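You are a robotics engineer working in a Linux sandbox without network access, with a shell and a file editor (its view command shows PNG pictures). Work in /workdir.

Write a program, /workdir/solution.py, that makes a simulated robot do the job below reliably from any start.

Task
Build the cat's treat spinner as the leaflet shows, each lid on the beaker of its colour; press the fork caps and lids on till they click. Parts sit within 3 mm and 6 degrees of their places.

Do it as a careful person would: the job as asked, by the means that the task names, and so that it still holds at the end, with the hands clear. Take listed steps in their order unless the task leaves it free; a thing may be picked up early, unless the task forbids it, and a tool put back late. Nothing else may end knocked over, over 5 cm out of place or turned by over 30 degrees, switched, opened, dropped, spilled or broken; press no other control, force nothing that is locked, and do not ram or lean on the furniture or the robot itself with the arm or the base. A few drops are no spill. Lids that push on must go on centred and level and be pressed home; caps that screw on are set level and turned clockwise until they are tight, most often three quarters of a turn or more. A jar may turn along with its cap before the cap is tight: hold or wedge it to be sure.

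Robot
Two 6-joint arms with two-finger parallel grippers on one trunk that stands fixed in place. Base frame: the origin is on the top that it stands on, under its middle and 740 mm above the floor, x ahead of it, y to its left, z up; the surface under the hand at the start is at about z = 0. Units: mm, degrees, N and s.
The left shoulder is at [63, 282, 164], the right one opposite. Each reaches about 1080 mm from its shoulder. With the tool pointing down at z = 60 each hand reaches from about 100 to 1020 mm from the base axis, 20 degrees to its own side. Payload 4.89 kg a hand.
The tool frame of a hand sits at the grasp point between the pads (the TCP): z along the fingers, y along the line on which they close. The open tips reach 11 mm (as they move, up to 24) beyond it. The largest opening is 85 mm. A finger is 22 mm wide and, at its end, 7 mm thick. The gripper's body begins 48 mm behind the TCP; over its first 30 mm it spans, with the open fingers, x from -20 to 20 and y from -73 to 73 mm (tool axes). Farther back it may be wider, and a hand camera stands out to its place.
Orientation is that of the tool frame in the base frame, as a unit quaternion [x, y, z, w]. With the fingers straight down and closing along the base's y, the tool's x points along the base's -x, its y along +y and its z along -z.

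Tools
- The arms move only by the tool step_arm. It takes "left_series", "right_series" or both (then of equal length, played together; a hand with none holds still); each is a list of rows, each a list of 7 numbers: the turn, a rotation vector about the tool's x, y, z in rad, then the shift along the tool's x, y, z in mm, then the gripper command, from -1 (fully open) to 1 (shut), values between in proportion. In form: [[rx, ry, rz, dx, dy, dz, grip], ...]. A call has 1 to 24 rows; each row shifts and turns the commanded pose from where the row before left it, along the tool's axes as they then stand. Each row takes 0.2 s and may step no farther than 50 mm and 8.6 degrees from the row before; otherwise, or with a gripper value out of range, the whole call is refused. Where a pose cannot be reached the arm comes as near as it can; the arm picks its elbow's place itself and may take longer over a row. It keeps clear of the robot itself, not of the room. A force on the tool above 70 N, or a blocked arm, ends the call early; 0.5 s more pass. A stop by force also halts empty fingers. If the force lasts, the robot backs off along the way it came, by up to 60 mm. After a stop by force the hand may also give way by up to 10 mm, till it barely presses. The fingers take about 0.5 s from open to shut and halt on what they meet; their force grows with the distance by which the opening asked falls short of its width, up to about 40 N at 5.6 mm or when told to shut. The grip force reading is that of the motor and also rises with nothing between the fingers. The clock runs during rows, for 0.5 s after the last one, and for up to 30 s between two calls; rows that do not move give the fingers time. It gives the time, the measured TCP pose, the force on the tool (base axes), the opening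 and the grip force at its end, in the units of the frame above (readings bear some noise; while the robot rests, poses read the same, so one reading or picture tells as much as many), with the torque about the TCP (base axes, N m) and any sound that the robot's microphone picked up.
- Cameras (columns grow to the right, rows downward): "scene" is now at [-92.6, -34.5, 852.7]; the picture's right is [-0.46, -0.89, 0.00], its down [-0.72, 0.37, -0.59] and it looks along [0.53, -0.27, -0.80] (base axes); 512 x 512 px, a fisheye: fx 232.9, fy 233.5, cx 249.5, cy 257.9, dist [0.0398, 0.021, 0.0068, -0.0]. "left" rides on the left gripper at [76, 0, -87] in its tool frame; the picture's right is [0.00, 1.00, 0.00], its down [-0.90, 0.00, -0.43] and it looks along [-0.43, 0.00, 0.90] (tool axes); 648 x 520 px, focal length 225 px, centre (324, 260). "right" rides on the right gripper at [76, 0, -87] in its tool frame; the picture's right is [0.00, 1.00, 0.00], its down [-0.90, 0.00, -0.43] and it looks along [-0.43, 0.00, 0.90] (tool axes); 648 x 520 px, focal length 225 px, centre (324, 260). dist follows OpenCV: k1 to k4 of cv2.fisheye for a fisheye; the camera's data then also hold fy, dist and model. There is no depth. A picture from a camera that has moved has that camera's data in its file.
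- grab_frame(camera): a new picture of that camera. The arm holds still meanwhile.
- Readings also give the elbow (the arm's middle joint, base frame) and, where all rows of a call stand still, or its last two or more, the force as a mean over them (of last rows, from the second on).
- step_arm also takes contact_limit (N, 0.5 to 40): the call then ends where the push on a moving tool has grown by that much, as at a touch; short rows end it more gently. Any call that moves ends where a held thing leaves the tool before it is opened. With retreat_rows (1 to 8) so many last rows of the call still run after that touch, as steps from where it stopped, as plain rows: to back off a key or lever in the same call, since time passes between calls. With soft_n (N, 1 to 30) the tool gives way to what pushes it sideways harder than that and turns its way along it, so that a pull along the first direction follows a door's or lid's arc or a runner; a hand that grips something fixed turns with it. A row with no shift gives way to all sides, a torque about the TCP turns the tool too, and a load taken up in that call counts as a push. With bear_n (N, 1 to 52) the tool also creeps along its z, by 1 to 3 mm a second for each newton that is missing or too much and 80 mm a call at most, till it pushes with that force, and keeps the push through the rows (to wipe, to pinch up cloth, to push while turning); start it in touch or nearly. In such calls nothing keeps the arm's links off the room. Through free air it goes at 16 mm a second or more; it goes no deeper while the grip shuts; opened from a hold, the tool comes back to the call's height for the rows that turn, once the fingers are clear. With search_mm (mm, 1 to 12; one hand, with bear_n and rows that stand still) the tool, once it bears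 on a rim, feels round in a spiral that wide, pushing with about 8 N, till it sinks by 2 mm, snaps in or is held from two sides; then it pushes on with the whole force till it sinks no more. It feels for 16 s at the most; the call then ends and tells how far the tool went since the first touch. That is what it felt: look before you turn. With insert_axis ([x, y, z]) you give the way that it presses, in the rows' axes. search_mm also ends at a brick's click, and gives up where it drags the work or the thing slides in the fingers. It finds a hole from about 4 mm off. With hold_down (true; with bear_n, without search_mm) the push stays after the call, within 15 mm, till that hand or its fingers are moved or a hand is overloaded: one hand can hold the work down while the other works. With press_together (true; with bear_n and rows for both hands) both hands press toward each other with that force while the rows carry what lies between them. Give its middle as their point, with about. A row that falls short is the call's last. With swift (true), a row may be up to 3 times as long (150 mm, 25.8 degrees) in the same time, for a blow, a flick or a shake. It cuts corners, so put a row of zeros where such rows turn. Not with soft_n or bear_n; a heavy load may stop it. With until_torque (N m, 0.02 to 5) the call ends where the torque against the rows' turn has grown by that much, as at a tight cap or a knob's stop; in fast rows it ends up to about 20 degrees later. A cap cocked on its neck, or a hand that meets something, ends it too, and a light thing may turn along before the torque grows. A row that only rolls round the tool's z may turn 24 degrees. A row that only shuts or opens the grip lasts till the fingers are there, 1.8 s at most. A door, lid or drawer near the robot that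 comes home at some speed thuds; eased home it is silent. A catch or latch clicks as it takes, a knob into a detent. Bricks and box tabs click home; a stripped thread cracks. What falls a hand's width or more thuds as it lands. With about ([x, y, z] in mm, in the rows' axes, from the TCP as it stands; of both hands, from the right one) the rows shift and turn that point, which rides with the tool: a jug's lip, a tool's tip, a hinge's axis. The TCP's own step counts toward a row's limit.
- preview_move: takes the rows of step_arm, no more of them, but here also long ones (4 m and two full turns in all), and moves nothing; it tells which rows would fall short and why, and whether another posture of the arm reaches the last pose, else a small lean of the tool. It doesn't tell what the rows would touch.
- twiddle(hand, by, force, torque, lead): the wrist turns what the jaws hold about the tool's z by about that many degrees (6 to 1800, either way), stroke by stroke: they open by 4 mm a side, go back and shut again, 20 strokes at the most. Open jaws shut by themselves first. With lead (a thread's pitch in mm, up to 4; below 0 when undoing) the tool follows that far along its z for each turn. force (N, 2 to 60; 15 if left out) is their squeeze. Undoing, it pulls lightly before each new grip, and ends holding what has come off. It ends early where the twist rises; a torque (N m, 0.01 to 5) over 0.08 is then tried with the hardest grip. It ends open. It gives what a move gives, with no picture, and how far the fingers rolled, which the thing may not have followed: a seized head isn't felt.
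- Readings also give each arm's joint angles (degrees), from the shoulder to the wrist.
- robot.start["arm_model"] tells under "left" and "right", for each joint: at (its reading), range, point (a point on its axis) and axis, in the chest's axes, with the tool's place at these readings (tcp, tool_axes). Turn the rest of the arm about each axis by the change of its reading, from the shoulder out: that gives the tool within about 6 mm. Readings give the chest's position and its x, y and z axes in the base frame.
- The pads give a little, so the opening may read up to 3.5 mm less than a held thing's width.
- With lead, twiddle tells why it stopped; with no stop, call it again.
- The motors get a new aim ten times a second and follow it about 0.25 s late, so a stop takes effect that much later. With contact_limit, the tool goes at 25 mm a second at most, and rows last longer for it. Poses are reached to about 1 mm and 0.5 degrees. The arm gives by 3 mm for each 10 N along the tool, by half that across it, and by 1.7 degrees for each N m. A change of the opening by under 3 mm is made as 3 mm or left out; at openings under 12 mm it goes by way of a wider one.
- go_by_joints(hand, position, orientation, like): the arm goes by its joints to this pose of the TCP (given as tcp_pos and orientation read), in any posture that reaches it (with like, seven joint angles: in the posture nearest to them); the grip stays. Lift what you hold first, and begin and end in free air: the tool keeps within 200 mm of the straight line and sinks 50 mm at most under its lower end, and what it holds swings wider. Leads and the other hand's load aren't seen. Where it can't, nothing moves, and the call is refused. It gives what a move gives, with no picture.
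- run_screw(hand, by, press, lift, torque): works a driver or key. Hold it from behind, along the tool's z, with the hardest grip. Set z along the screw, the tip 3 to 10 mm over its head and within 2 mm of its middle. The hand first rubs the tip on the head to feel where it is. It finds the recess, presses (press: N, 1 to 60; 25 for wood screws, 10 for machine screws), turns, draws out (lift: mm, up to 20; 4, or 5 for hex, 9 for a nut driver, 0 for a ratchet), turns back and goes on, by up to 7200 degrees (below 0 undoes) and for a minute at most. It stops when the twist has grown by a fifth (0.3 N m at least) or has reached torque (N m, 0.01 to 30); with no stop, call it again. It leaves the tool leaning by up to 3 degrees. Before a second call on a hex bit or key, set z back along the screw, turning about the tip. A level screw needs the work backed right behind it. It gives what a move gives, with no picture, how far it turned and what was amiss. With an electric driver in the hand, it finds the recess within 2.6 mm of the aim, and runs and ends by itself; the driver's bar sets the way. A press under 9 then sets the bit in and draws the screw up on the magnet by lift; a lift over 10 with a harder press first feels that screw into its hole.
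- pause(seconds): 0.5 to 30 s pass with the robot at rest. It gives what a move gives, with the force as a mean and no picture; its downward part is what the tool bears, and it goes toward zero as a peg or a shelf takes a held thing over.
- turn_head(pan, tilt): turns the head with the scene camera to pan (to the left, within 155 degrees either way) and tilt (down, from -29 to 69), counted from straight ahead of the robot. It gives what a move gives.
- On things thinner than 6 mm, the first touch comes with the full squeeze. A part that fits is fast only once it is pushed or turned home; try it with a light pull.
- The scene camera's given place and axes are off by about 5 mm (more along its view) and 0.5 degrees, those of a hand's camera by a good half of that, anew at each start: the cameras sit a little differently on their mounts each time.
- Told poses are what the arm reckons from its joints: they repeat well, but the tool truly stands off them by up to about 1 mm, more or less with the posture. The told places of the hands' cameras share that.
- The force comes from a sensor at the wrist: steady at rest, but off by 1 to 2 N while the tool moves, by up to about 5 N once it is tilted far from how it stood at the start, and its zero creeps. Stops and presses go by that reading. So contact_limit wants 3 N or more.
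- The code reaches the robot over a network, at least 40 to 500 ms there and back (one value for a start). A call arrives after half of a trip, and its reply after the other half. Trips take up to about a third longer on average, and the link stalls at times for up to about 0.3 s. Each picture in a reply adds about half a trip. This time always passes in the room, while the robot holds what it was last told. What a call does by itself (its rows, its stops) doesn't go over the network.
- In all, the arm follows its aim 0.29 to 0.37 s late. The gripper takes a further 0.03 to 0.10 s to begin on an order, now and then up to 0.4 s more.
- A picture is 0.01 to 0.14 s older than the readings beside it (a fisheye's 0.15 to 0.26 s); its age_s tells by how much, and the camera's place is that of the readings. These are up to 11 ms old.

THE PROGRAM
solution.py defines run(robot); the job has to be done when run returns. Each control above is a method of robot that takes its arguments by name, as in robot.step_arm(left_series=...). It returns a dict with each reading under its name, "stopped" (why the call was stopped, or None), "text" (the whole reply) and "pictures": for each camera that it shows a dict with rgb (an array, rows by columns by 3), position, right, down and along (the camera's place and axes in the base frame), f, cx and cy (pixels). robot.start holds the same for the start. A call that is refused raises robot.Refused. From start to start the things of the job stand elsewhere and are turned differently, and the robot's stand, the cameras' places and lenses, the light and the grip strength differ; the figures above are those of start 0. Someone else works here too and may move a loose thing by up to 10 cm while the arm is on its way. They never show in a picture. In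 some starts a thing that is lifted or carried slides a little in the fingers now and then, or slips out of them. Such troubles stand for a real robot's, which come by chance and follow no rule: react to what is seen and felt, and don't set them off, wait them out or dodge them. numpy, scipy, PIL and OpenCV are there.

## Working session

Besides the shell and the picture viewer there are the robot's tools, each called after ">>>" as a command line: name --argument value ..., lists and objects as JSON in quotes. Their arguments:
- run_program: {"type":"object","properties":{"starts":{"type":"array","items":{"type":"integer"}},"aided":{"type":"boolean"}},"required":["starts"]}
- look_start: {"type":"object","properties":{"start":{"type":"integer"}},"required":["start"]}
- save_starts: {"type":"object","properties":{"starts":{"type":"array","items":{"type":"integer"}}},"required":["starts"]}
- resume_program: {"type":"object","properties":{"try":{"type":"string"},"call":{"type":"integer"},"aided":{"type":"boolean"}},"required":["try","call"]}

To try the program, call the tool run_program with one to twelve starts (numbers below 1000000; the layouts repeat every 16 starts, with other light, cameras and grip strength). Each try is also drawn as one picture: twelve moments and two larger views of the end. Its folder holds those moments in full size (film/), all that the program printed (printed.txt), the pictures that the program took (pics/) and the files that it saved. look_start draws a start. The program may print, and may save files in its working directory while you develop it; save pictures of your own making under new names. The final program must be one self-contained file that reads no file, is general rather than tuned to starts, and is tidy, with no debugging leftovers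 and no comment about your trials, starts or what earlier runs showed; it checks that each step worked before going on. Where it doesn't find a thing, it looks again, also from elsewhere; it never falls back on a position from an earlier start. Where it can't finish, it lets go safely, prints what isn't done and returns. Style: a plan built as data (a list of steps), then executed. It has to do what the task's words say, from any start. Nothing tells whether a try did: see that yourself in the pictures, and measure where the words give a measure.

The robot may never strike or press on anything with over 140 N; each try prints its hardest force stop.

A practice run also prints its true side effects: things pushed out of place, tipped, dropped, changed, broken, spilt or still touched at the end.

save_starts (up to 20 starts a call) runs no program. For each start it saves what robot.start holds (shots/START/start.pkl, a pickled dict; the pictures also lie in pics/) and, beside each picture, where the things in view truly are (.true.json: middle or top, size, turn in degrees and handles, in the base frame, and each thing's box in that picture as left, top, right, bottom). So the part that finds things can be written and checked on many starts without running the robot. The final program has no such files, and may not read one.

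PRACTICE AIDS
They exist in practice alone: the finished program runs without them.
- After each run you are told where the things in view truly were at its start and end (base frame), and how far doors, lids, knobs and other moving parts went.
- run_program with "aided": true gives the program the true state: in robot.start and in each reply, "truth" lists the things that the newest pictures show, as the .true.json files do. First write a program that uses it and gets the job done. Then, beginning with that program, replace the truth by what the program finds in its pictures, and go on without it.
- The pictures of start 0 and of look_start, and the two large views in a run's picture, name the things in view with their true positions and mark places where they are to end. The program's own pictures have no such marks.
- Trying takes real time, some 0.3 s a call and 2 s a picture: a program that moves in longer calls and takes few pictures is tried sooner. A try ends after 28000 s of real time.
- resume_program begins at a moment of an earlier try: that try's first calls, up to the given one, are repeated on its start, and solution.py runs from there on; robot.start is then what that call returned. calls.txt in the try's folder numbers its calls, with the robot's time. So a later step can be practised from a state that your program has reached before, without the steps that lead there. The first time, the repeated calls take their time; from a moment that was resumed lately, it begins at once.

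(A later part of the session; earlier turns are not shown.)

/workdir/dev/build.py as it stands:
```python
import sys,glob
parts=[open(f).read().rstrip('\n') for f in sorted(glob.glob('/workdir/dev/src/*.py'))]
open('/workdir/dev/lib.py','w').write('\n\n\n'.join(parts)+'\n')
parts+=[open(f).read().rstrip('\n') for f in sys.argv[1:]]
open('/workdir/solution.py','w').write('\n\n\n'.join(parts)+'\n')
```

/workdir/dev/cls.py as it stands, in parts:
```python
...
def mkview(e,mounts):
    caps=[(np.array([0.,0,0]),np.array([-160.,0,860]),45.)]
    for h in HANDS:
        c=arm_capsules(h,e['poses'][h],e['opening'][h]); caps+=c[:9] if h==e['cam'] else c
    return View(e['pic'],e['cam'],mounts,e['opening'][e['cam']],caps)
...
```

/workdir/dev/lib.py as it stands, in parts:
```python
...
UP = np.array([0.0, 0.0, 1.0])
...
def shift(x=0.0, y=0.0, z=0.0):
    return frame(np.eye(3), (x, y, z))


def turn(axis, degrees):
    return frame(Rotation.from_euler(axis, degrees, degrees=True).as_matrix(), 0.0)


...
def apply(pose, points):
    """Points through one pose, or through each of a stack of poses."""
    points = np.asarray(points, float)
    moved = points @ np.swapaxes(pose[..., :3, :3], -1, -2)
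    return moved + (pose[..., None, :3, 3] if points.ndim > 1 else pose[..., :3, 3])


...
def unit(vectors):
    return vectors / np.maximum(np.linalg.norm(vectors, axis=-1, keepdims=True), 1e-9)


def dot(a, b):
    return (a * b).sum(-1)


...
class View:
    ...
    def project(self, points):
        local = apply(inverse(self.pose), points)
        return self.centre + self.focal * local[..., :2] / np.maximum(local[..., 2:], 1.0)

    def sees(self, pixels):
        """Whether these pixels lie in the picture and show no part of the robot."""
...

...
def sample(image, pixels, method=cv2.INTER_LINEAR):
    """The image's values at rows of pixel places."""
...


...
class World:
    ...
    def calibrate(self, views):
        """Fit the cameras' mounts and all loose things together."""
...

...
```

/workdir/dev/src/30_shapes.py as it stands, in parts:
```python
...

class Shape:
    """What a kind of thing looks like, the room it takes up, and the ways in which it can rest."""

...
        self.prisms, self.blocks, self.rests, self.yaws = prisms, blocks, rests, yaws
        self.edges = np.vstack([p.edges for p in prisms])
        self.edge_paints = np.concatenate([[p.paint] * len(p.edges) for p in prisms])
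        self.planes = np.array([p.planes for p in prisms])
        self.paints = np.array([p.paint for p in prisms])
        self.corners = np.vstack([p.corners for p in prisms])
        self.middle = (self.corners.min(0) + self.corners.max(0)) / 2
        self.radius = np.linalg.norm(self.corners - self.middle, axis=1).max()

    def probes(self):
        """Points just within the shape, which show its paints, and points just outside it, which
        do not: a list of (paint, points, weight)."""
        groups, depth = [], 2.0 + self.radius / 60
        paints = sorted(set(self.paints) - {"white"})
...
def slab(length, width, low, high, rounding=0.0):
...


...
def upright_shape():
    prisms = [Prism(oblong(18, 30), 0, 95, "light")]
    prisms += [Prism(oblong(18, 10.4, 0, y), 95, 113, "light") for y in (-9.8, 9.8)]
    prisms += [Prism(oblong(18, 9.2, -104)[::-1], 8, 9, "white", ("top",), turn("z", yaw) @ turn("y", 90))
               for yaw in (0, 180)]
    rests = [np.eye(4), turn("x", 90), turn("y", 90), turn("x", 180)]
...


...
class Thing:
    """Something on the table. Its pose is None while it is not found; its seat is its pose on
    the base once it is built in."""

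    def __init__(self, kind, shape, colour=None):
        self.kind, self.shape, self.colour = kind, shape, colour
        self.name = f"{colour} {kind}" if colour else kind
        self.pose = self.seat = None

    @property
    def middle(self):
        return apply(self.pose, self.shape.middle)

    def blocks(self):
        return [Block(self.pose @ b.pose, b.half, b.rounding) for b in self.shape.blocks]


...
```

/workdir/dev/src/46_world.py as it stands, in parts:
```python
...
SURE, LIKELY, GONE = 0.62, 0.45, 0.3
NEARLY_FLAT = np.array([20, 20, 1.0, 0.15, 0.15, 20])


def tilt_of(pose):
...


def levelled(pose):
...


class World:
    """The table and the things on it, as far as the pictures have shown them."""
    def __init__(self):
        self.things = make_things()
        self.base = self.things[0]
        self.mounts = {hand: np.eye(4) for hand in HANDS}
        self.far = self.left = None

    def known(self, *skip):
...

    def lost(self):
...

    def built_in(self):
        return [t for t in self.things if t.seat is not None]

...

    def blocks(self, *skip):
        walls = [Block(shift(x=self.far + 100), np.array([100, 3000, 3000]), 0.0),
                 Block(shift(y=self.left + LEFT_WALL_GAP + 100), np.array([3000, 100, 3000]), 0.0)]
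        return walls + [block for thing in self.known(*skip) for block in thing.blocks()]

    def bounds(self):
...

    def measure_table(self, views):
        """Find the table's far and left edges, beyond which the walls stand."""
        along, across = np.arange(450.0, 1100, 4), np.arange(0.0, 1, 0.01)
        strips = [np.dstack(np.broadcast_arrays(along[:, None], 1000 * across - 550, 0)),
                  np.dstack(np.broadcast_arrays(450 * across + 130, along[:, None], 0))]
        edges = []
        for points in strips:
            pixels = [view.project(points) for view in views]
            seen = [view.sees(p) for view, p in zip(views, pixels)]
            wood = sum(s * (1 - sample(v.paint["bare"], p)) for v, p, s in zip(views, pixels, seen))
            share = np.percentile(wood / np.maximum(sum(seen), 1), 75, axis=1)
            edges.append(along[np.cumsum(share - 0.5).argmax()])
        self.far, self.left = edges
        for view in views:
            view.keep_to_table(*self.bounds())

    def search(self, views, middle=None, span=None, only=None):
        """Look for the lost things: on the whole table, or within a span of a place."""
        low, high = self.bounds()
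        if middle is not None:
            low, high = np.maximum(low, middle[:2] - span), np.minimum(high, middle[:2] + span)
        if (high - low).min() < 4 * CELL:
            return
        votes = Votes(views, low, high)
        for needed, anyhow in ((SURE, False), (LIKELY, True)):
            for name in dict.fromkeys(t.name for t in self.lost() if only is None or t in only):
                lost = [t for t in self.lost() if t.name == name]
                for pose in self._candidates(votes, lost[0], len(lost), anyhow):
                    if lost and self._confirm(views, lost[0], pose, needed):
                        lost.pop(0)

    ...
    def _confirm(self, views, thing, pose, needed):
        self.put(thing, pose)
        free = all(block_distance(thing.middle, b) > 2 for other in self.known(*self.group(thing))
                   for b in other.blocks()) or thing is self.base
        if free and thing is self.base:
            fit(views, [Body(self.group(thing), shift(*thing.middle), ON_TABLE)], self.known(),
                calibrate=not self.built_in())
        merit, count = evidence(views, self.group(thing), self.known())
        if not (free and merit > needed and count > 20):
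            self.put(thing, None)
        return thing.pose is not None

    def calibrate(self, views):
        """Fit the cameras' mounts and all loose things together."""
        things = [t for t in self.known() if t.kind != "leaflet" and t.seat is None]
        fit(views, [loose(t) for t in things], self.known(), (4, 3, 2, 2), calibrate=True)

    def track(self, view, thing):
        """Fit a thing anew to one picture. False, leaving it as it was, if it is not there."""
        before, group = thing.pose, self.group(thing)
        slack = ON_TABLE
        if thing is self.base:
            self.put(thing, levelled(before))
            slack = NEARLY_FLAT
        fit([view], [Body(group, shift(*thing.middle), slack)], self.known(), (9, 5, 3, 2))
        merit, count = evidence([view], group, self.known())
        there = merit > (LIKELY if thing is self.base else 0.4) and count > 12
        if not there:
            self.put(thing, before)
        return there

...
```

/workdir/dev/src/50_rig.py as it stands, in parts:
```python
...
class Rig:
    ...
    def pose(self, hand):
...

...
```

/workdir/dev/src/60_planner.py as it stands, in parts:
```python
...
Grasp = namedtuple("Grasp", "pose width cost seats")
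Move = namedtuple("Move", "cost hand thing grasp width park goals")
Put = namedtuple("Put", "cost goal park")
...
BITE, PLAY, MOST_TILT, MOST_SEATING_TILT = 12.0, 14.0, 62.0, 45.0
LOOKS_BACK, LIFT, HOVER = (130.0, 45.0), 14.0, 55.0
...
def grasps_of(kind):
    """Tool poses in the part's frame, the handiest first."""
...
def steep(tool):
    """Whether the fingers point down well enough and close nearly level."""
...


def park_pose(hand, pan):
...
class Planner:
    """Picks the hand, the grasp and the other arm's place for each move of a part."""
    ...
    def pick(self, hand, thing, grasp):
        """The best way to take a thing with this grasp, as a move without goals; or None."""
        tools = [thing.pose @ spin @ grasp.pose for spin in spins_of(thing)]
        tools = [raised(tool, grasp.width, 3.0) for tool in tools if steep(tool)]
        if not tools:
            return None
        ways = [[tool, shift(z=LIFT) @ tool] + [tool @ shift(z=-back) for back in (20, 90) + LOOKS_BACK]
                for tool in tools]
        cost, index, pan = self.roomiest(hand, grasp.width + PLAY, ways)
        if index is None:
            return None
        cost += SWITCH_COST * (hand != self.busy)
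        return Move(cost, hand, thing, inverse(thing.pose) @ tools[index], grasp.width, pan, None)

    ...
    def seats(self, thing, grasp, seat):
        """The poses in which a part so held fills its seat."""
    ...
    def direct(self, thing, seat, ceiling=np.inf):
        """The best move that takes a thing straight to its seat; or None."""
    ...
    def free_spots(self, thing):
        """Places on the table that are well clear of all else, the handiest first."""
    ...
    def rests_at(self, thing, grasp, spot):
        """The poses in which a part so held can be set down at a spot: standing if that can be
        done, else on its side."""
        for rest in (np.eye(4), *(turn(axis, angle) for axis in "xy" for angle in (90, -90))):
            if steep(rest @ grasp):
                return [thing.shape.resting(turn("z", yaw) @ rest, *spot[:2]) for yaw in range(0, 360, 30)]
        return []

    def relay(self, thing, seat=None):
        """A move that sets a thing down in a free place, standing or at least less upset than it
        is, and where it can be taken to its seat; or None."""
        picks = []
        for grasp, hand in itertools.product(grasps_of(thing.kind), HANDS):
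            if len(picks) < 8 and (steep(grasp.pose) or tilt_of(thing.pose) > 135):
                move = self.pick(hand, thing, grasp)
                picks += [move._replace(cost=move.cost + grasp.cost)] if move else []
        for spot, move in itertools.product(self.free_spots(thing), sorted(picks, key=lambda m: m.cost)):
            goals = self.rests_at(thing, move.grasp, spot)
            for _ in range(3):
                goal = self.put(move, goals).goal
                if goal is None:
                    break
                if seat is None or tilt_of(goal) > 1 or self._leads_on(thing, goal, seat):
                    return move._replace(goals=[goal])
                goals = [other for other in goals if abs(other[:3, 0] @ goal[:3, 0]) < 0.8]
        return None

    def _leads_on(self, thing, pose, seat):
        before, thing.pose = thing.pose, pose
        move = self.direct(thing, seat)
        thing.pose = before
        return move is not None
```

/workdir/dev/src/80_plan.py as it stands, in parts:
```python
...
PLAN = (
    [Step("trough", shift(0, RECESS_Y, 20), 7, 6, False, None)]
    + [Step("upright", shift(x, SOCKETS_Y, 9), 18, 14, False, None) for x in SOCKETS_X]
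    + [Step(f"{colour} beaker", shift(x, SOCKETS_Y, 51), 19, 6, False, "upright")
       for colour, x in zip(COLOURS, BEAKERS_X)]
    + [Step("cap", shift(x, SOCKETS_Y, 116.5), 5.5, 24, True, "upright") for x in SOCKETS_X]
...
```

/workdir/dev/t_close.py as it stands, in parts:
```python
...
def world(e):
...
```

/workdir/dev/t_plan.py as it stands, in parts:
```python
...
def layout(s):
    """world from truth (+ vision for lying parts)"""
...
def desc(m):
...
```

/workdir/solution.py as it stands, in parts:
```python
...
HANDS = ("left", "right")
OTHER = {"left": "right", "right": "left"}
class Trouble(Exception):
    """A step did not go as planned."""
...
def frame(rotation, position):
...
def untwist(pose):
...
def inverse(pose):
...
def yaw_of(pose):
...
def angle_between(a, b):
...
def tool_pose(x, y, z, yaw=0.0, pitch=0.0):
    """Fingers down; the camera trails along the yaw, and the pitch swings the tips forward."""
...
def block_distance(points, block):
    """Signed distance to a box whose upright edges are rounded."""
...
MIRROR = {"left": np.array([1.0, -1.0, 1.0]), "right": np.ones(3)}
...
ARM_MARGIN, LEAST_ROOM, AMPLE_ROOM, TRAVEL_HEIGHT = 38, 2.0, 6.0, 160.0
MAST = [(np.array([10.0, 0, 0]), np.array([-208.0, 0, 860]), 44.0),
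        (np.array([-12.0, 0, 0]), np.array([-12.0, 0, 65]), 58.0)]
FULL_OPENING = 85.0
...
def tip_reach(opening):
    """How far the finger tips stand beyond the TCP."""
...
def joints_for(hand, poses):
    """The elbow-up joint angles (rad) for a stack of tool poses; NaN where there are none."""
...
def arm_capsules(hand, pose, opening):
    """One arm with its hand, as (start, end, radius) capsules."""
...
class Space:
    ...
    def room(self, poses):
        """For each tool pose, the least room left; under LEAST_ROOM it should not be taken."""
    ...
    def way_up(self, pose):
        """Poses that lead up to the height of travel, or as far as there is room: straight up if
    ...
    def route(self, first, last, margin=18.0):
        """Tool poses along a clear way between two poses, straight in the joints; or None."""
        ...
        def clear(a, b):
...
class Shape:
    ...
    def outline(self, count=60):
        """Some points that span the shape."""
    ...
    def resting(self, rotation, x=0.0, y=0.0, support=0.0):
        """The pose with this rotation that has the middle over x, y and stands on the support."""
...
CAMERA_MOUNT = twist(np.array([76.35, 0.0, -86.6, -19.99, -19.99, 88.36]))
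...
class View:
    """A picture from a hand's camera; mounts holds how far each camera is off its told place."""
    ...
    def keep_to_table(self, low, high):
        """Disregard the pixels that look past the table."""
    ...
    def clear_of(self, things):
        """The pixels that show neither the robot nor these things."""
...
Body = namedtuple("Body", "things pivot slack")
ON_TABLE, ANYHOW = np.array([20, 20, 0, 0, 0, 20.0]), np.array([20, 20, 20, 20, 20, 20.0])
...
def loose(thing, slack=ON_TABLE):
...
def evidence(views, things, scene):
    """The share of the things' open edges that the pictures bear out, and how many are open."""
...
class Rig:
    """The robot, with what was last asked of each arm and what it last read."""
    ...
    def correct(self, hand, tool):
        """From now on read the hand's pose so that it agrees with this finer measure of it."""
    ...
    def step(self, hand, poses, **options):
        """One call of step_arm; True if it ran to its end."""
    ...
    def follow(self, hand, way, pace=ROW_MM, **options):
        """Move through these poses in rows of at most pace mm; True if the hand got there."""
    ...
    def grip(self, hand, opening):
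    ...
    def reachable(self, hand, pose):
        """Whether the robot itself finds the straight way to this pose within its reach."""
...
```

View /workdir/view/s.png

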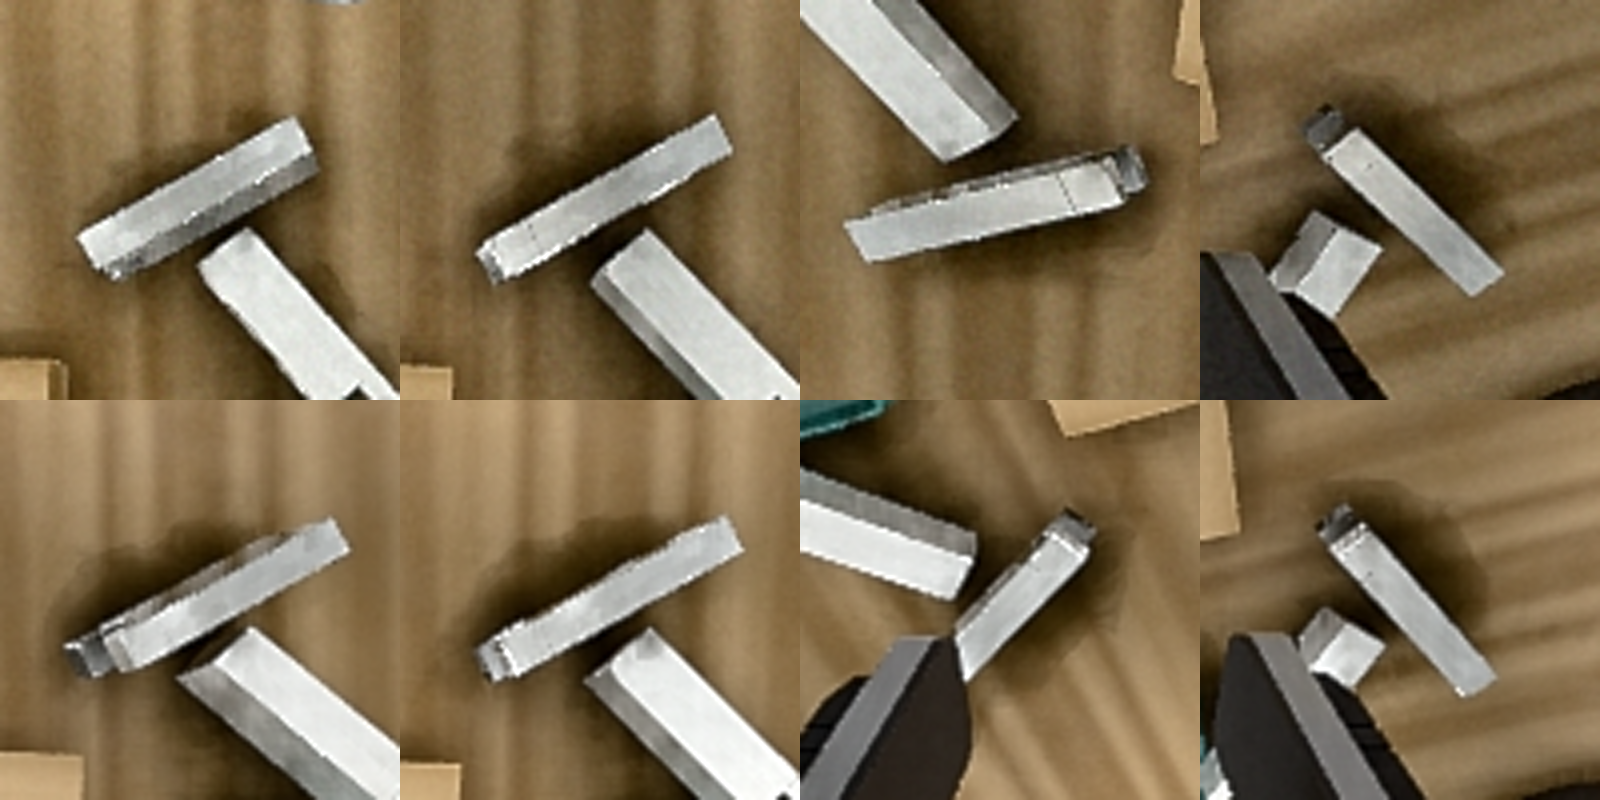

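```bash
cd /workdir; python3 - <<'E'
p='dev/src/30_shapes.py'; s=open(p).read()
s=s.replace('''class Shape:
    """What a kind of thing looks like, the room it takes up, and the ways in which it can rest."""

    def __init__(self, prisms, blocks, rests, yaws):
''','''class Shape:
    """What a kind of thing looks like, the room it takes up, and the ways in which it can rest.

    Its marks tell its two ends apart: rows of a face's normal and of two points on that face that
    differ in tone.
    """

    def __init__(self, prisms, blocks, rests, yaws, marks=()):
        self.marks = np.array(marks, float).reshape(-1, 3, 3)
''')
s=s.replace('''    return Shape(prisms, [slab(18, 30, 0, 113)], rests, range(0, 180, 12))''','''    marks = [((side, 0, 0), (9 * side, 0, z), (9 * side, y, z))
             for side in (-1, 1) for y in (-10, 10) for z in (100, 104, 108)]
    marks += [(UP, (x, 0, 113), (x, y, 113)) for x in (-4, 0, 4) for y in (-10, 10)]
    return Shape(prisms, [slab(18, 30, 0, 113)], rests, range(0, 180, 12), marks)''')
s=s.replace('''    """Something on the table. Its pose is None while it is not found; its seat is its pose on
    the base once it is built in."""''','''    """Something on the table. Its pose is None while it is not found, and near tells where it was
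    lost; its seat is its pose on the base once it is built in."""''')
s=s.replace("self.pose = self.seat = None","self.pose = self.near = self.seat = None")
open(p,'w').write(s)

p='dev/src/42_fit.py'; s=open(p).read()
s+='''

def mark_contrast(views, thing, pose):
    """How strongly the pictures show the thing's marks where they would be in this pose."""
    normals, points = thing.shape.marks[:, 0] @ pose[:3, :3].T, apply(pose, thing.shape.marks[:, 1:])
    total, count = 0.0, 1e-3
    for view in views:
        sight, pixels = view.pose[:3, 3] - points[:, 0], view.project(points)
        weights = np.maximum(dot(unit(sight), normals) - 0.3, 0) * view.sees(pixels).all(1)
        weights *= (200 / np.linalg.norm(sight, axis=1)) ** 2
        tones = np.log(sample(view.tones, pixels) + 8)
        total, count = total + weights @ np.abs(tones[:, 0] - tones[:, 1]).max(1), count + weights.sum()
    return total / (count + 0.3)
'''
open(p,'w').write(s)
E
python3 dev/build.py; python3 - <<'E'
import sys; sys.path.insert(0,'/workdir/dev')
from t_plan import *
for s in (1,0,3,13):
    W=layout(s)
    log,truth=pickle.load(open(f'runs/009_start{s}/log.pkl','rb'))
    V=[mkview(e,W.mounts) for e in log if e['cam']!='scene']
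    W.calibrate(V)
    for t in W.things[9:13]:
        p=t.pose.copy(); q=p@shift(z=113)@turn('x',180)
        print(s,t.middle.round(),round(mark_contrast(V,t,p),2),round(mark_contrast(V,t,q),2))
E
```

```text
1 [464.  -7.  56.] 1.17 0.16
1 [413. 196.  56.] 0.78 0.03
1 [212. 234.  21.] 1.44 0.06
1 [147. 187.  15.] 0.01 0.41
0 [288. 281.  56.] 0.79 0.0
0 [139.  38.  57.] 0.75 0.04
0 [418.  67.  57.] 0.92 0.15
0 [413. 353.  57.] 0.82 0.1
3 [283. 286.  57.] 0.61 0.0
3 [201. 322.  57.] 0.84 0.03
3 [515. 424.  57.] 0.89 0.03
3 [279. 468.  56.] 0.75 0.04
13 [152. 264.  57.] 0.78 0.02
13 [213. 244.  56.] 0.67 0.05
13 [509. 467.  56.] 0.85 0.07
13 [543. 413.  56.] 0.56 0.16
```

```bash
cd /workdir; python3 - <<'E'
p='dev/src/46_world.py'; s=open(p).read()
s=s.replace("        self.far = self.left = None\n","        self.far = self.left = 2000.0\n")
s=s.replace('''    def blocks(self, *skip):''','''    def lose(self, thing):
        thing.near = thing.middle
        self.put(thing, None)

    def blocks(self, *skip):''')
s=s.replace('''    def search(self, views, middle=None, span=None, only=None):
        """Look for the lost things: on the whole table, or within a span of a place."""''','''    def search(self, views, middle=None, span=None, passes=((SURE, False), (LIKELY, True))):
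        """Look for the lost things: on the whole table, or within a span of a place. Each pass
        tells the evidence needed and whether things may rest in unusual ways."""''')
s=s.replace('''        for needed, anyhow in ((SURE, False), (LIKELY, True)):
            for name in dict.fromkeys(t.name for t in self.lost() if only is None or t in only):''','''        for needed, anyhow in passes:
            for name in dict.fromkeys(t.name for t in self.lost()):''')
s=s.replace('''        if not (free and merit > needed and count > 20):
            self.put(thing, None)
        return thing.pose is not None
''','''        if not (free and merit > needed and count > 20):
            self.put(thing, None)
            return False
        flipped = thing.pose @ shift(*thing.shape.middle) @ turn("x", 180) @ shift(*-thing.shape.middle)
        if mark_contrast(views, thing, flipped) > mark_contrast(views, thing, thing.pose) + 0.1:
            thing.pose = flipped
        return True
''')
a=s.index("    def track(self")
s=s[:a]+'''    def track(self, views, thing):
        """Fit a thing anew. False, leaving it as it was, if the last view does not show it there."""
        before, group, slack = thing.pose, self.group(thing), ON_TABLE
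        if thing is self.base:
            self.put(thing, levelled(before))
            slack = NEARLY_FLAT
        elif thing.kind == "lid" and tilt_of(before) < 5:
            slack = ON_TABLE * (1, 1, 1, 1, 1, 0)
        fit(views, [Body(group, shift(*thing.middle), slack)], self.known(), (9, 5, 3, 2))
        merit, count = evidence(views[-1:], group, self.known())
        there = merit > LIKELY and count > 12
        if not there:
            self.put(thing, before)
        return there

    def missed(self, view, *skip):
        """The loose things near the camera which this picture should show but does not."""
        gone = []
        for thing in self.known(*skip, *self.built_in()):
            if thing.kind != "leaflet" and np.linalg.norm(thing.middle - view.pose[:3, 3]) < 400:
                merit, count = evidence([view], self.group(thing), self.known())
                if merit < GONE and count > 30 and not self.track([view], thing):
                    gone.append(thing)
        return gone

    def leaning_on(self, thing):
        """The loose things that rest on this one."""
        return [other for other in self.known(thing, *self.built_in())
                if 4 < tilt_of(other.pose) and other.shape.resting(other.pose)[2, 3] <= other.pose[2, 3] + 4
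                and np.abs(other.pose[2, :3]).max() < 0.998
                and min(block_distance(apply(other.pose, other.shape.outline()), b).min()
                        for b in thing.blocks()) < 5]
'''
s=s.replace('''                if 4 < tilt_of(other.pose) and other.shape.resting(other.pose)[2, 3] <= other.pose[2, 3] + 4
                and np.abs(other.pose[2, :3]).max() < 0.998
''','''                if np.abs(other.pose[2, :3]).max() < 0.998
''')
open(p,'w').write(s)

p='dev/src/60_planner.py'; s=open(p).read()
a=s.index("    def relay(self"); b=s.index("    def _leads_on")
s=s[:a]+'''    def relay(self, thing, seat=None):
        """A move that sets a thing down in a free place: standing, and such that it can be taken
        to its seat from there, or else on its side. None if there is none."""
        picks = []
        for grasp, hand in itertools.product(grasps_of(thing.kind), HANDS):
            move = len(picks) < 10 and self.pick(hand, thing, grasp)
            picks += [move._replace(cost=move.cost + grasp.cost)] if move else []
        picks.sort(key=lambda move: move.cost + 20 * (not steep(move.grasp)))
        return next(filter(None, (self.set_down(move, seat) for move in picks)), None)

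    def set_down(self, move, seat=None):
        """The move with a free place on the table as its goal; or None."""
        for spot in self.free_spots(move.thing):
            goals = self.rests_at(move.thing, move.grasp, spot)
            for _ in range(2):
                goal = self.put(move, goals).goal
                if goal is None:
                    break
                if seat is None or tilt_of(goal) > 1 or self._leads_on(move.thing, goal, seat):
                    return move._replace(goal=goal)
                goals = [other for other in goals if abs(other[:3, 0] @ goal[:3, 0]) < 0.8]
        return None

'''+s[b:]
s=s.replace('"cost hand thing grasp width park goals"','"cost hand thing grasp width park goal"').replace("as a move without goals","as a move without a goal")
s=s.replace('''        for rest in (np.eye(4), *(turn(axis, angle) for axis in "xy" for angle in (90, -90))):
            if steep(rest @ grasp):
''','''        closing = frame(Rotation.from_rotvec(np.pi / 2 * unit(grasp[:3, 1] * (1, 1, 0))).as_matrix(), 0.0)
        for rest in (np.eye(4), closing, inverse(closing)):
            if steep(rest @ grasp):
''')
s+='''
    def viewpoints(self, hand, place, load=None, skip=()):
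        """Tool poses from which a hand's camera sees a place from near by and from several sides."""
        tools = np.array([tool_pose(*place[:2], 30, yaw, pitch) @ shift(aside, 0, -back)
                          for yaw in range(0, 360, 30)
                          for pitch, aside, back in ((0, 60, 190), (-25, 0, 220), (20, 0, 220))])
        space = self.space(hand, FULL_OPENING, park_pose(OTHER[hand], self.pans[OTHER[hand]]), skip, load)
        tools = tools[space.room(tools) >= AMPLE_ROOM]
        sides = unit(apply(tools, CAMERA_MOUNT[:3, 3]) - place)[:, :2]
        chosen, gaps = [], np.linalg.norm(sides, axis=1)
        while len(chosen) < 4 and (gaps > 0.25).any():
            chosen.append(gaps.argmax())
            gaps = np.minimum(gaps + (len(chosen) == 1), np.linalg.norm(sides - sides[chosen[-1]], axis=1))
        return sorted(tools[chosen], key=lambda tool: joints_for(hand, [tool])[0, 5])
'''
open(p,'w').write(s)
E
cat > dev/src/70_builder.py <<'E'
# ---------------------------------------------------------------- doing the job

# Survey poses of the left hand as x, y, z, yaw and pitch; the right hand's are mirrored.
HIGH_VIEWS = [(480, 286, 330, 0, -10), (300, 286, 330, 0, -25), (280, 60, 330, 0, -20), (480, 20, 330, 0, -10)]
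ROLLED_VIEWS = [(290, 70, 250, 75, 0), (290, 40, 250, -90, 0), (250, 20, 250, -165, 0)]
MORE_VIEWS = [(330, 470, 330, 0, -25), (560, 430, 330, 0, -10), (60, 130, 330, -60, -10), (-20, 150, 330, -90, 10)]
IN_HAND = np.array([0.7, 0.1, 6, 0.1, 2, 0.1])
SLIDING, SIDEWAYS = np.array([0, 0, 10, 0, 0, 0.0]), np.array([0.7, 0.7, 0, 0, 0, 0])
IN_SEAT = np.array([0.6, 0.6, 8, 2, 2, 2])
MOST_MOVES = 10


class Builder:
    """Finds the parts, and brings each to its seat."""

    def __init__(self, robot):
        self.rig, self.world = Rig(robot), World()
        self.planner, self.held = Planner(self.world), None

    # ------------------------------------------------------------ moving

    def load(self, hand):
        """What the hand carries, as balls in the tool frame, and the things that they stand for."""
        if not self.held or self.held.hand != hand:
            return None, []
        points = apply(inverse(self.held.grasp), self.held.thing.shape.outline())
        return np.c_[points, np.ones(len(points))], [self.held.thing]

    def space(self, hand):
        load, skip = self.load(hand)
        opening = self.held.width if skip else self.rig.opening[hand]
        return self.planner.space(hand, opening, self.rig.pose(OTHER[hand]), skip, load)

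    def feel(self, hand, way, **options):
        """Move through some poses, minding the load; True if nothing stopped the hand."""
        arrived = self.rig.follow(hand, way, **options)
        if self.held and self.held.hand == hand:
            self.mind_load()
        return arrived

    def mind_load(self):
        hand, thing = self.held.hand, self.held.thing
        thing.pose = self.rig.pose(hand) @ inverse(self.held.grasp)
        if self.rig.width(hand) < self.held.width - 6 or "left the tool" in str(self.rig.reply["stopped"]):
            self.held = None
            self.world.lose(thing)
            raise Trouble(f"the {thing.name} is not in the fingers")

    def move(self, hand, way, **options):
        if not self.feel(hand, way, **options):
            raise Trouble(f"the {hand} arm did not get to {way[-1][:3, 3].round()}")

    def travel(self, hand, goal):
        """Up, across and down to a pose."""
        space = self.space(hand)
        up, down = space.way_up(self.rig.asked[hand]), space.way_up(goal)[::-1]
        across = space.route(up[-1], down[0])
        if across is None:
            raise Trouble(f"the {hand} arm has no way to {goal[:3, 3].round()}")
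        for leg in (up[1:], across, down[1:]):
            if leg:
                self.move(hand, leg)

    def park(self, hand, pan=0):
        goal = park_pose(hand, pan)
        if np.abs(untwist(inverse(goal) @ self.rig.pose(hand))).max() > 5:
            self.travel(hand, goal)
        self.planner.pans[hand] = pan

    def make_way(self, hand, pan):
        """Park the other arm at this pan; the hand first draws back if it is in the way."""
        self.planner.busy = hand
        try:
            self.park(OTHER[hand], pan)
        except Trouble:
            self.park(hand)
            self.park(OTHER[hand], pan)

    # ------------------------------------------------------------ looking

    def look(self, hand):
        """A picture from the hand's camera, which also tells how its load now sits in the fingers."""
        picture = self.rig.picture(hand)
        capsules = MAST + [capsule for h in HANDS for capsule in
                           arm_capsules(h, self.rig.pose(h), self.rig.width(h))[:9 if h == hand else None]]
        view = View(picture, hand, self.world.mounts, self.rig.width(hand), capsules)
        self.rig.correct(hand, view.tool)
        if self.held and self.held.hand == hand:
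            self.mind_load()
            self.fit_load(view)
            view.clear = view.clear_of([self.held.thing])
        if self.world.measured:
            view.keep_to_table(*self.world.bounds())
        return view

    def fit_load(self, view):
        thing = self.held.thing
        up, closing = thing.pose[:3, 2], view.tool[:3, 1]
        across = unit(np.cross(closing, up))
        pads = frame(np.c_[across, np.cross(up, across), up],
                     apply(view.tool, (0, 0, tip_reach(self.held.width) - BITE / 2)))
        slack = IN_HAND + (0, 0, 0, 0, 0, 2 * (thing.kind == "beaker"))
        fit([view], [Body([thing], pads, SLIDING)], self.world.known(), (14, 7))
        fit([view], [Body([thing], pads, slack)], self.world.known(), (5, 3, 2))
        self.held = self.held._replace(grasp=inverse(thing.pose) @ view.tool)

    def tour(self, rows):
        """Pictures from those of some survey poses that each hand can take."""
        views = []
        for hand in HANDS:
            self.make_way(hand, 0)
            self.rig.opening[hand] = self.rig.opening[hand] if self.load(hand)[1] else FULL_OPENING
            side = -MIRROR[hand][1]
            for x, y, z, yaw, pitch in rows:
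                pose = tool_pose(x, side * y, z, side * yaw, pitch)
                if self.space(hand).room([pose])[0] >= LEAST_ROOM:
                    self.travel(hand, pose)
                    views.append(self.look(hand))
        return views

    def survey(self):
        """Find the table and the things, and learn how the cameras sit on the hands."""
        for hand in HANDS:
            self.move(hand, [shift(z=400 - self.rig.pose(hand)[2, 3]) @ self.rig.pose(hand)])
        views = self.tour(HIGH_VIEWS)
        self.world.measure_table(views)
        self.world.search(views, passes=[(SURE, False)])
        views += self.tour(ROLLED_VIEWS)
        self.world.calibrate(views)
        self.world.search(views)
        if self.world.lost():
            views += self.tour(MORE_VIEWS)
            self.world.search(views)
        self.world.calibrate(views)
        for thing in self.world.known():
            if tilt_of(thing.pose) > 1:
                self.world.lose(thing)

    def examine(self, place):
        """Pictures of a place from near by and from several sides."""
        hands = [self.held.hand] if self.held else HANDS
        options = [(self.planner.viewpoints(hand, place, *self.load(hand)), hand) for hand in hands]
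        poses, hand = max(options, key=lambda option: (len(option[0]), option[1] == self.planner.busy))
        self.make_way(hand, self.planner.pans[OTHER[hand]])
        self.rig.opening[hand] = self.rig.opening[hand] if self.held else FULL_OPENING
        views = []
        for pose in poses:
            self.travel(hand, pose)
            views.append(self.look(hand))
        return views

    def find(self, needed):
        """Look for what is lost: near where it was, then, if it is needed now, all over the table."""
        for thing in self.world.lost():
            if thing.pose is None and thing.near is not None:
                place, views = thing.near, self.examine(thing.near)
                self.notice(*views)
                self.world.search(views, place, 220)
                thing.near = None
        if self.world.base.pose is None or not any(t.name == needed for t in self.world.loose()):
            views = self.tour(HIGH_VIEWS + MORE_VIEWS)
            self.notice(*views)
            self.world.search(views)
        if self.world.base.pose is None or not any(t.name == needed for t in self.world.loose()):
            raise Trouble(f"the base or the {needed} is not to be found")

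    def notice(self, *views):
        """Count as lost what these pictures no longer show in its place; True if there is any."""
        gone = self.world.missed(views, *([self.held.thing] if self.held else []))
        for thing in gone:
            self.world.lose(thing)
        return bool(gone)

    # ------------------------------------------------------------ taking and putting

    def choose(self, step):
        """The next move toward this step: its part to the seat, or else something to a free place."""
        things, best = [t for t in self.world.loose() if t.name == step.part], None
        free = [thing for thing in things if not self.world.leaning_on(thing)]
        for thing in free:
            best = self.planner.direct(thing, step.seat, best.cost if best else np.inf) or best
        relays = itertools.chain((self.planner.relay(thing, step.seat) for thing in free),
                                 (self.planner.relay(other) for thing in things
                                  for other in self.world.leaning_on(thing)))
        best = best or next(filter(None, relays), None)
        if not best:
            raise Trouble(f"no grasp fits the {step.part}")
        return best

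    def take(self, move):
        hand, thing = move.hand, move.thing
        self.planner.failures.append((hand, thing.pose @ move.grasp))
        self.make_way(hand, move.park)
        self.rig.opening[hand] = move.width + PLAY
        self.travel(hand, thing.pose @ move.grasp @ shift(z=-LOOKS_BACK[0]))
        for back in LOOKS_BACK[1:] + (0,):
            view = self.look(hand)
            if not self.world.track([view], thing):
                self.world.lose(thing)
            if thing.pose is None or self.notice(view):
                raise Trouble(f"things are not as they were round the {thing.name}")
            tool = thing.pose @ move.grasp
            way = [tool @ shift(z=-gap) for gap in (0, 20, 45)]
            if self.space(hand).room(way).min() < 0.5 or back and not self.rig.reachable(hand, tool):
                raise Trouble(f"there is no room to take the {thing.name} so")
            self.move(hand, [tool @ shift(z=-max(back, 30))], pace=25)
        if not self.feel(hand, [tool], pace=5, contact_limit=8):
            self.move(hand, [tool @ shift(z=-60)])
            self.world.lose(thing)
            raise Trouble(f"the fingers met something at the {thing.name}")
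        if abs(self.rig.grip(hand, 0) - move.width) > 4:
            self.rig.grip(hand, move.width + PLAY)
            self.move(hand, [tool @ shift(z=-60)])
            self.world.lose(thing)
            raise Trouble(f"the fingers did not close on the {thing.name} as they should")
        self.planner.failures.pop()
        self.held = move
        self.move(hand, [shift(z=LIFT) @ tool], pace=7)

    def bring(self, goals, height):
        """Carry the load to a height over the best of these poses, and return that pose."""
        put = self.planner.put(self.held, goals)
        if put.goal is None:
            raise Trouble(f"the {self.held.thing.name} cannot be brought there as it is held")
        self.planner.failures.append((self.held.hand, put.goal @ self.held.grasp))
        self.make_way(self.held.hand, put.park)
        self.travel(self.held.hand, shift(z=height) @ put.goal @ self.held.grasp)
        if not self.rig.reachable(self.held.hand, put.goal @ self.held.grasp):
            raise Trouble(f"the place for the {self.held.thing.name} is out of reach")
        self.planner.failures.pop()
        return put.goal

    def lower(self, goal, depth, force):
        """Lower the load toward a pose, at most so far past it, till it meets this force. Returns
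        how far above the pose it ends."""
        hand = self.held.hand
        self.feel(hand, [shift(z=-depth) @ goal @ self.held.grasp], pace=1.6, contact_limit=force)
        return (self.held.thing.pose - goal)[2, 3]

    def release(self):
        """Let go of the load where it is, draw back, and return a picture of it."""
        hand, tool, width = self.held.hand, self.rig.pose(self.held.hand), self.held.width
        if np.linalg.norm((self.rig.asked[hand] - tool)[:3, 3]) > 2:
            self.rig.follow(hand, [tool], pace=4)
        self.held = None
        self.rig.grip(hand, width + PLAY)
        self.move(hand, [tool @ shift(z=-60)], pace=15)
        return self.look(hand)

    def set_down(self):
        """Put the load down in a free place on the table."""
        move = self.held if self.held.goal is not None else self.planner.set_down(self.held)
        self.held = self.held._replace(goal=None)
        if move is None:
            raise Trouble(f"there is no place to set the {self.held.thing.name} down")
        goal = self.bring([move.goal], HOVER)
        if self.notice(self.look(move.hand)):
            raise Trouble("things have moved round the free place")
        self.move(move.hand, [shift(z=8) @ goal @ self.held.grasp], pace=20)
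        self.lower(goal, 8, 4)
        view = self.release()
        move.thing.pose = goal
        if not self.world.track([view], move.thing):
            self.world.lose(move.thing)

    # ------------------------------------------------------------ building in

    def aim(self, views, step, spin):
        """Where the pictures show the seat, given how the parts that take the new one stand."""
        base = self.world.base
        if not self.world.track(views, base):
            self.world.lose(base)
            raise Trouble("the base is not where it was")
        offsets = []
        for host in self.world.built_in():
            if host.kind == step.host and abs(host.seat[0, 3] - step.seat[0, 3]) < 50:
                fit(views, [Body([host], host.pose, SIDEWAYS)], self.world.known(), (4, 2.5, 2))
                offsets.append((host.pose - base.pose @ host.seat)[:3, 3])
        return shift(*np.mean(offsets or [np.zeros(3)], axis=0)) @ base.pose @ step.seat @ spin

    def insert(self, step, search):
        """Bring the load into its seat and push it home, feeling round for the way in if told to."""
        hand, thing = self.held.hand, self.held.thing
        goal = self.bring(self.planner.seats(thing, self.held.grasp, step.seat), step.entry + HOVER)
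        spin, views = inverse(self.world.base.pose @ step.seat) @ goal, []
        for gap in (7, 3):
            views.append(self.look(hand))
            goal = self.aim(views, step, spin)
            self.move(hand, [shift(z=step.entry + gap) @ goal @ self.held.grasp], pace=15)
        self.rig.clicks = 0
        left = self.lower(goal, 5, 6)
        if left > step.entry - 2 and search:
            way_down = (-UP @ self.rig.pose(hand)[:3, :3]).tolist()
            self.rig.step(hand, [self.rig.asked[hand]] * 3, bear_n=10, search_mm=4, insert_axis=way_down)
            self.feel(hand, [self.rig.pose(hand)])
            left = (thing.pose - goal)[2, 3]
        if left > step.entry - 2 and not self.rig.clicks:
            self.move(hand, [shift(z=step.entry + 15) @ goal @ self.held.grasp], pace=8)
            return False
        if not self.rig.clicks and (step.clicks or left > 1.5 or step.push > 6):
            self.lower(goal, 3 + 0.3 * step.push, step.push)
        view = self.release()
        thing.pose, thing.seat = goal, step.seat
        if step.clicks and not self.rig.clicks:
            view = self.press(hand, thing)
        if not self.world.sits([view], thing):
            thing.seat = None
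            raise Trouble(f"the {thing.name} does not sit in its place")
        return True

    def press(self, hand, thing):
        """Press a part home with the finger tips on its top; returns a picture of it."""
        top = thing.pose @ shift(z=thing.shape.corners[:, 2].max())
        opening = 12.0 if thing.kind == "cap" else 30.0
        tool = self.rig.pose(hand)
        tool = frame(tool[:3, :3], top[:3, 3]) @ shift(z=-tip_reach(opening))
        self.rig.grip(hand, opening)
        self.move(hand, [shift(z=12) @ tool], pace=15)
        for force in (25, 40):
            if not self.rig.clicks:
                self.rig.follow(hand, [shift(z=-4 - 0.3 * force) @ tool], pace=1.6, contact_limit=force)
        self.move(hand, [shift(z=15) @ tool], pace=10)
        self.rig.opening[hand] = FULL_OPENING
        self.move(hand, [tool @ shift(z=-60)], pace=15)
        return self.look(hand)

    def build_in(self, step):
        blocked = 0
        for _ in range(MOST_MOVES):
            try:
                self.find(step.part)
                if not self.held:
                    self.take(self.choose(step))
                if self.held.goal is not None or self.held.thing.name != step.part or blocked > 2:
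                    blocked = 0
                    self.set_down()
                elif self.insert(step, search=blocked > 0):
                    return
                else:
                    blocked += 1
            except Trouble as trouble:
                print(f"{step.part}: {trouble}")
        raise Trouble(f"the {step.part} could not be built in")

    def finish(self):
        """Put down what is still held, and draw both hands clear."""
        try:
            if self.held:
                self.set_down()
            for hand in sorted(HANDS, key=lambda hand: hand != self.planner.busy):
                self.park(hand)
        except Trouble as trouble:
            print(f"While drawing back: {trouble}")
E
cat >> dev/src/80_plan.py <<'E'


def run(robot):
    builder, steps = Builder(robot), list(PLAN)
    try:
        builder.survey()
        while steps:
            builder.build_in(steps[0])
            steps.pop(0)
    except (Trouble, robot.Refused) as trouble:
        print(f"Stopped: {trouble}. Not built in: {', '.join(step.part for step in steps)}.")
    builder.finish()
E
python3 - <<'E'
p='/workdir/dev/src/46_world.py'; s=open(p).read()
s=s.replace("        self.far = self.left = 2000.0\n","        self.far, self.left, self.measured = 2000.0, 2000.0, False\n")
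s=s.replace("        self.far, self.left = edges\n","        (self.far, self.left), self.measured = edges, True\n")
s=s.replace('''    def built_in(self):''','''    def loose(self):
        return [t for t in self.known() if t.seat is None]

    def built_in(self):''')
a=s.index("    def missed(self"); b=s.index("    def leaning_on(self")
s=s[:a]+'''    def missed(self, views, *skip):
        """The loose things near the camera which these pictures should show but do not."""
        gone = []
        for thing in self.loose():
            near = [view for view in views if np.linalg.norm(thing.middle - view.pose[:3, 3]) < 400]
            if near and thing not in skip and thing.kind != "leaflet":
                merit, count = evidence(near, self.group(thing), self.known())
                if merit < GONE and count > 30 and not self.track(near, thing):
                    gone.append(thing)
        return gone

    def sits(self, views, thing):
        """Whether the pictures show a built-in part in its seat. If they do not, the part keeps
        the pose in which they show it."""
        self.track(views, self.base)
        seat = thing.pose = self.base.pose @ thing.seat
        fit(views, [Body([thing], shift(*thing.middle), IN_SEAT)], self.known(), (8, 5, 3, 2))
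        off = untwist(inverse(seat) @ thing.pose)
        sits = (evidence(views, [thing], self.known())[0] > GONE and off[2] < 2.2
                and np.linalg.norm(off[:2]) < 3 and np.linalg.norm(off[3:5]) < 5)
        thing.pose = seat if sits else thing.pose
        return sits

'''+s[b:]
s=s.replace("NEARLY_FLAT = np.array([20, 20, 1.0, 0.15, 0.15, 20])\n","NEARLY_FLAT, IN_SEAT = np.array([20, 20, 1.0, 0.15, 0.15, 20]), np.array([0.6, 0.6, 8, 2, 2, 2])\n")
s=s.replace("for other in self.known(thing, *self.built_in())\n                if np.abs","for other in self.loose()\n                if other is not thing and np.abs")
open(p,'w').write(s)
p='/workdir/dev/src/70_builder.py'; s=open(p).read()
s=s.replace("IN_SEAT = np.array([0.6, 0.6, 8, 2, 2, 2])\n","")
open(p,'w').write(s)
E
cat > dev/x_log.py <<'E'
import pickle,time,copy,traceback
_B=Builder; _run=run; LOG=[]; TXT=[]; T0=time.time()
NAME={'spinner base':'base','treat trough':'trough','fork cap':'cap'}
def say(*a): TXT.append(' '.join(str(x) for x in a))
def r1(x): return np.round(np.asarray(x,float),1).tolist()
_print=print
def print(*a): say('!!',*a); _print(*a)
class Spy:
    def __init__(s,robot): s.r=robot; s.start=robot.start; s.Refused=robot.Refused; s.n=0; s.last=robot.start
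    def __getattr__(s,name):
        f=getattr(s.r,name)
        def g(**k):
            r=f(**k); s.n+=1
            if name!='preview_move': s.last=r
            if name=='step_arm' and (r['stopped'] or r.get('heard') or 'out of reach' in r['text']):
                h='left' if 'left_series' in k else 'right'
                say('    call',s.n,{a:b for a,b in k.items() if 'series' not in a},'stop:',str(r['stopped'])[:110],'heard',r.get('heard'),'F',r[h+'_force'],'w',r[h+'_grip_width'], r['text'][:300] if 'out of reach' in r['text'] else '')
            if name=='preview_move' and 'fall short' in r['text']: say('    preview',r['text'][:300])
            return r
        return g
def terr(t,truth):
    if t.pose is None or not truth: return None
    C=[x for x in truth if NAME.get(x['name'],x['name'])==t.name]
    if not C: return None
    c=min(C,key=lambda x:np.linalg.norm(t.middle-x['centre']))
    return r1(t.middle-c['centre']),0 if t.kind=='lid' else round((yaw_of(t.pose)-c['yaw']+90)%180-90,1),round(tilt_of(t.pose),1),c['tilt']
class Builder(_B):
    tag=''
    def __init__(s,robot): _B.__init__(s,robot); s.spy=robot; global BB; BB=s
    def state(s):
        W=s.world; h=s.held
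        return dict(poses=[None if t.pose is None else t.pose.copy() for t in W.things],seats=[t.seat for t in W.things],mounts=dict(W.mounts),far=W.far,left=W.left,held=h and (h.hand,W.things.index(h.thing),h.grasp,h.width),pans=dict(s.planner.pans),opening=dict(s.rig.opening))
    def look(s,hand):
        st=s.state(); pic=[]; f=s.rig.picture
        s.rig.picture=lambda h:(pic.append(f(h)),pic[0])[1]
        try: v=_B.look(s,hand)
        finally:
            del s.rig.picture
            p=dict(pic[0]); p['rgb']=cv2.imencode('.png',p['rgb'])[1]
            LOG.append(dict(cam=hand,name=s.tag,call=s.spy.n,pic=p,poses={h:s.rig.pose(h) for h in HANDS},opening={h:s.rig.width(h) for h in HANDS},truth=s.rig.reply.get('truth'),state=st))
        s.truth=s.rig.reply.get('truth'); return v
    def fit_load(s,view):
        g=s.held.grasp; _B.fit_load(s,view); t=s.held.thing
        say('   load',len(LOG),r1(untwist(g@inverse(s.held.grasp))),'ev %.2f/%d'%evidence([view],[t],s.world.known()),terr(t,s.rig.reply.get('truth')) or '')
    def survey(s):
        s.tag='survey'; _B.survey(s); T=[x for e in LOG for x in e['truth'] or []]
        say('survey',len(LOG),'t=%d'%(time.time()-T0),s.world.far,s.world.left,{h:r1(untwist(m)) for h,m in s.world.mounts.items()},'lost',[t.name for t in s.world.lost()])
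        if T: say('  ',[(t.name,terr(t,T)) for t in s.world.known() if terr(t,T) and np.abs(terr(t,T)[0]).max()>1.5])
    def examine(s,place):
        s.tag='examine'; say(' examine',r1(place),'pic',len(LOG),'call',s.spy.n); return _B.examine(s,place)
    def build_in(s,step):
        say('STEP',step.part,'call',s.spy.n,'pic',len(LOG),'t=%d'%(time.time()-T0)); STATES[s.spy.n]=s.state(); _B.build_in(s,step)
    def take(s,m):
        s.tag='take'; tool=m.thing.pose@m.grasp; p=m.thing.middle
        say(' take',m.thing.name,r1(p),m.hand,'cost %.1f'%m.cost,'tilt %d/%d'%(angle_between(tool[:3,2],-UP),angle_between(m.grasp[:3,2],-UP)),'park',m.park,'relay '+str(r1(m.goal[:3,3])) if m.goal is not None else '')
        _B.take(s,m); say('   took: moved',r1((m.thing.middle-p)[:2]),'w',s.rig.width(m.hand))
    def aim(s,views,step,spin):
        p=s.world.base.pose; g=_B.aim(s,views,step,spin); b=s.world.base
        say('   aim base',r1(untwist(inverse(p)@b.pose)),'ev %.2f/%d'%evidence(views[-1:],s.world.group(b),s.world.known()),'host',r1((g-b.pose@step.seat)[:2,3]),terr(b,s.truth) or ''); return g
    def insert(s,step,search): s.tag='insert'; return _B.insert(s,step,search)
    def lower(s,goal,depth,force):
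        z=_B.lower(s,goal,depth,force); say('   lower',force,'->',r1((s.held.thing.pose-goal)[:3,3]),'clicks',s.rig.clicks); return z
    def release(s):
        s.tag='after'; t=s.held.thing; v=_B.release(s); say('   released',terr(t,s.truth) or ''); return v
    def press(s,h,t): say('   PRESS'); return _B.press(s,h,t)
STATES={}
_fit=fit
def fit(views,bodies,scene,*a,**k):
    p=bodies[0].things[0].pose if bodies else None; r=_fit(views,bodies,scene,*a,**k)
    if bodies and bodies[0].slack is IN_SEAT:
        t=bodies[0].things[0]; say('   sits',t.name,r1(untwist(inverse(p)@t.pose)),'ev %.2f/%d'%evidence(views,[t],scene))
    return r
def run(robot):
    try: _run(Spy(robot))
    except Exception: print(traceback.format_exc()[-900:])
    finally:
        say('END t=%d'%(time.time()-T0),'calls',BB.spy.n,'pics',len(LOG),'simtime',BB.rig.reply['time'])
        open('trace.txt','w').write('\n'.join(TXT)+'\n'); pickle.dump((LOG,STATES),open('log.pkl','wb'))
E
python3 dev/build.py dev/x_log.py; python3 -m pyflakes solution.py 2>/dev/null | head; python3 - <<'E'
import sys; sys.path.insert(0,'/workdir/dev')
from t_plan import *
W=layout(1); P=Planner(W); t=W.things[12]; t.pose=t.pose@shift(z=113)@turn('x',180)
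print([o.middle for o in W.leaning_on(W.things[2])])
for t in W.things[11:13]:
    t0=time.time(); m=P.direct(t,PLAN[1].seat); r=P.relay(t); print(m and desc(m), r and (desc(r),r.goal[:3,3],tilt_of(r.goal)),time.time()-t0)
    for h in HANDS: print([(v[:3,3].round(),round(angle_between(v[:3,2],-UP))) for v in P.viewpoints(h,t.middle)])
    t.pose=r.goal
E
```

```text
[array([211.84, 233.89,  21.06])]
None None 1.053802728652954
[(array([249., 299., 237.]), 20), (array([160., 264., 220.]), 0), (array([292., 187., 229.]), 25), (array([174., 169., 237.]), 20)]
[(array([249., 169., 237.]), 20), (array([174., 169., 237.]), 20), (array([212., 141., 229.]), 25), (array([212., 294., 220.]), 0)]Traceback (most recent call last):
  File "<stdin>", line 8, in <module>
AttributeError: 'NoneType' object has no attribute 'goal'
```

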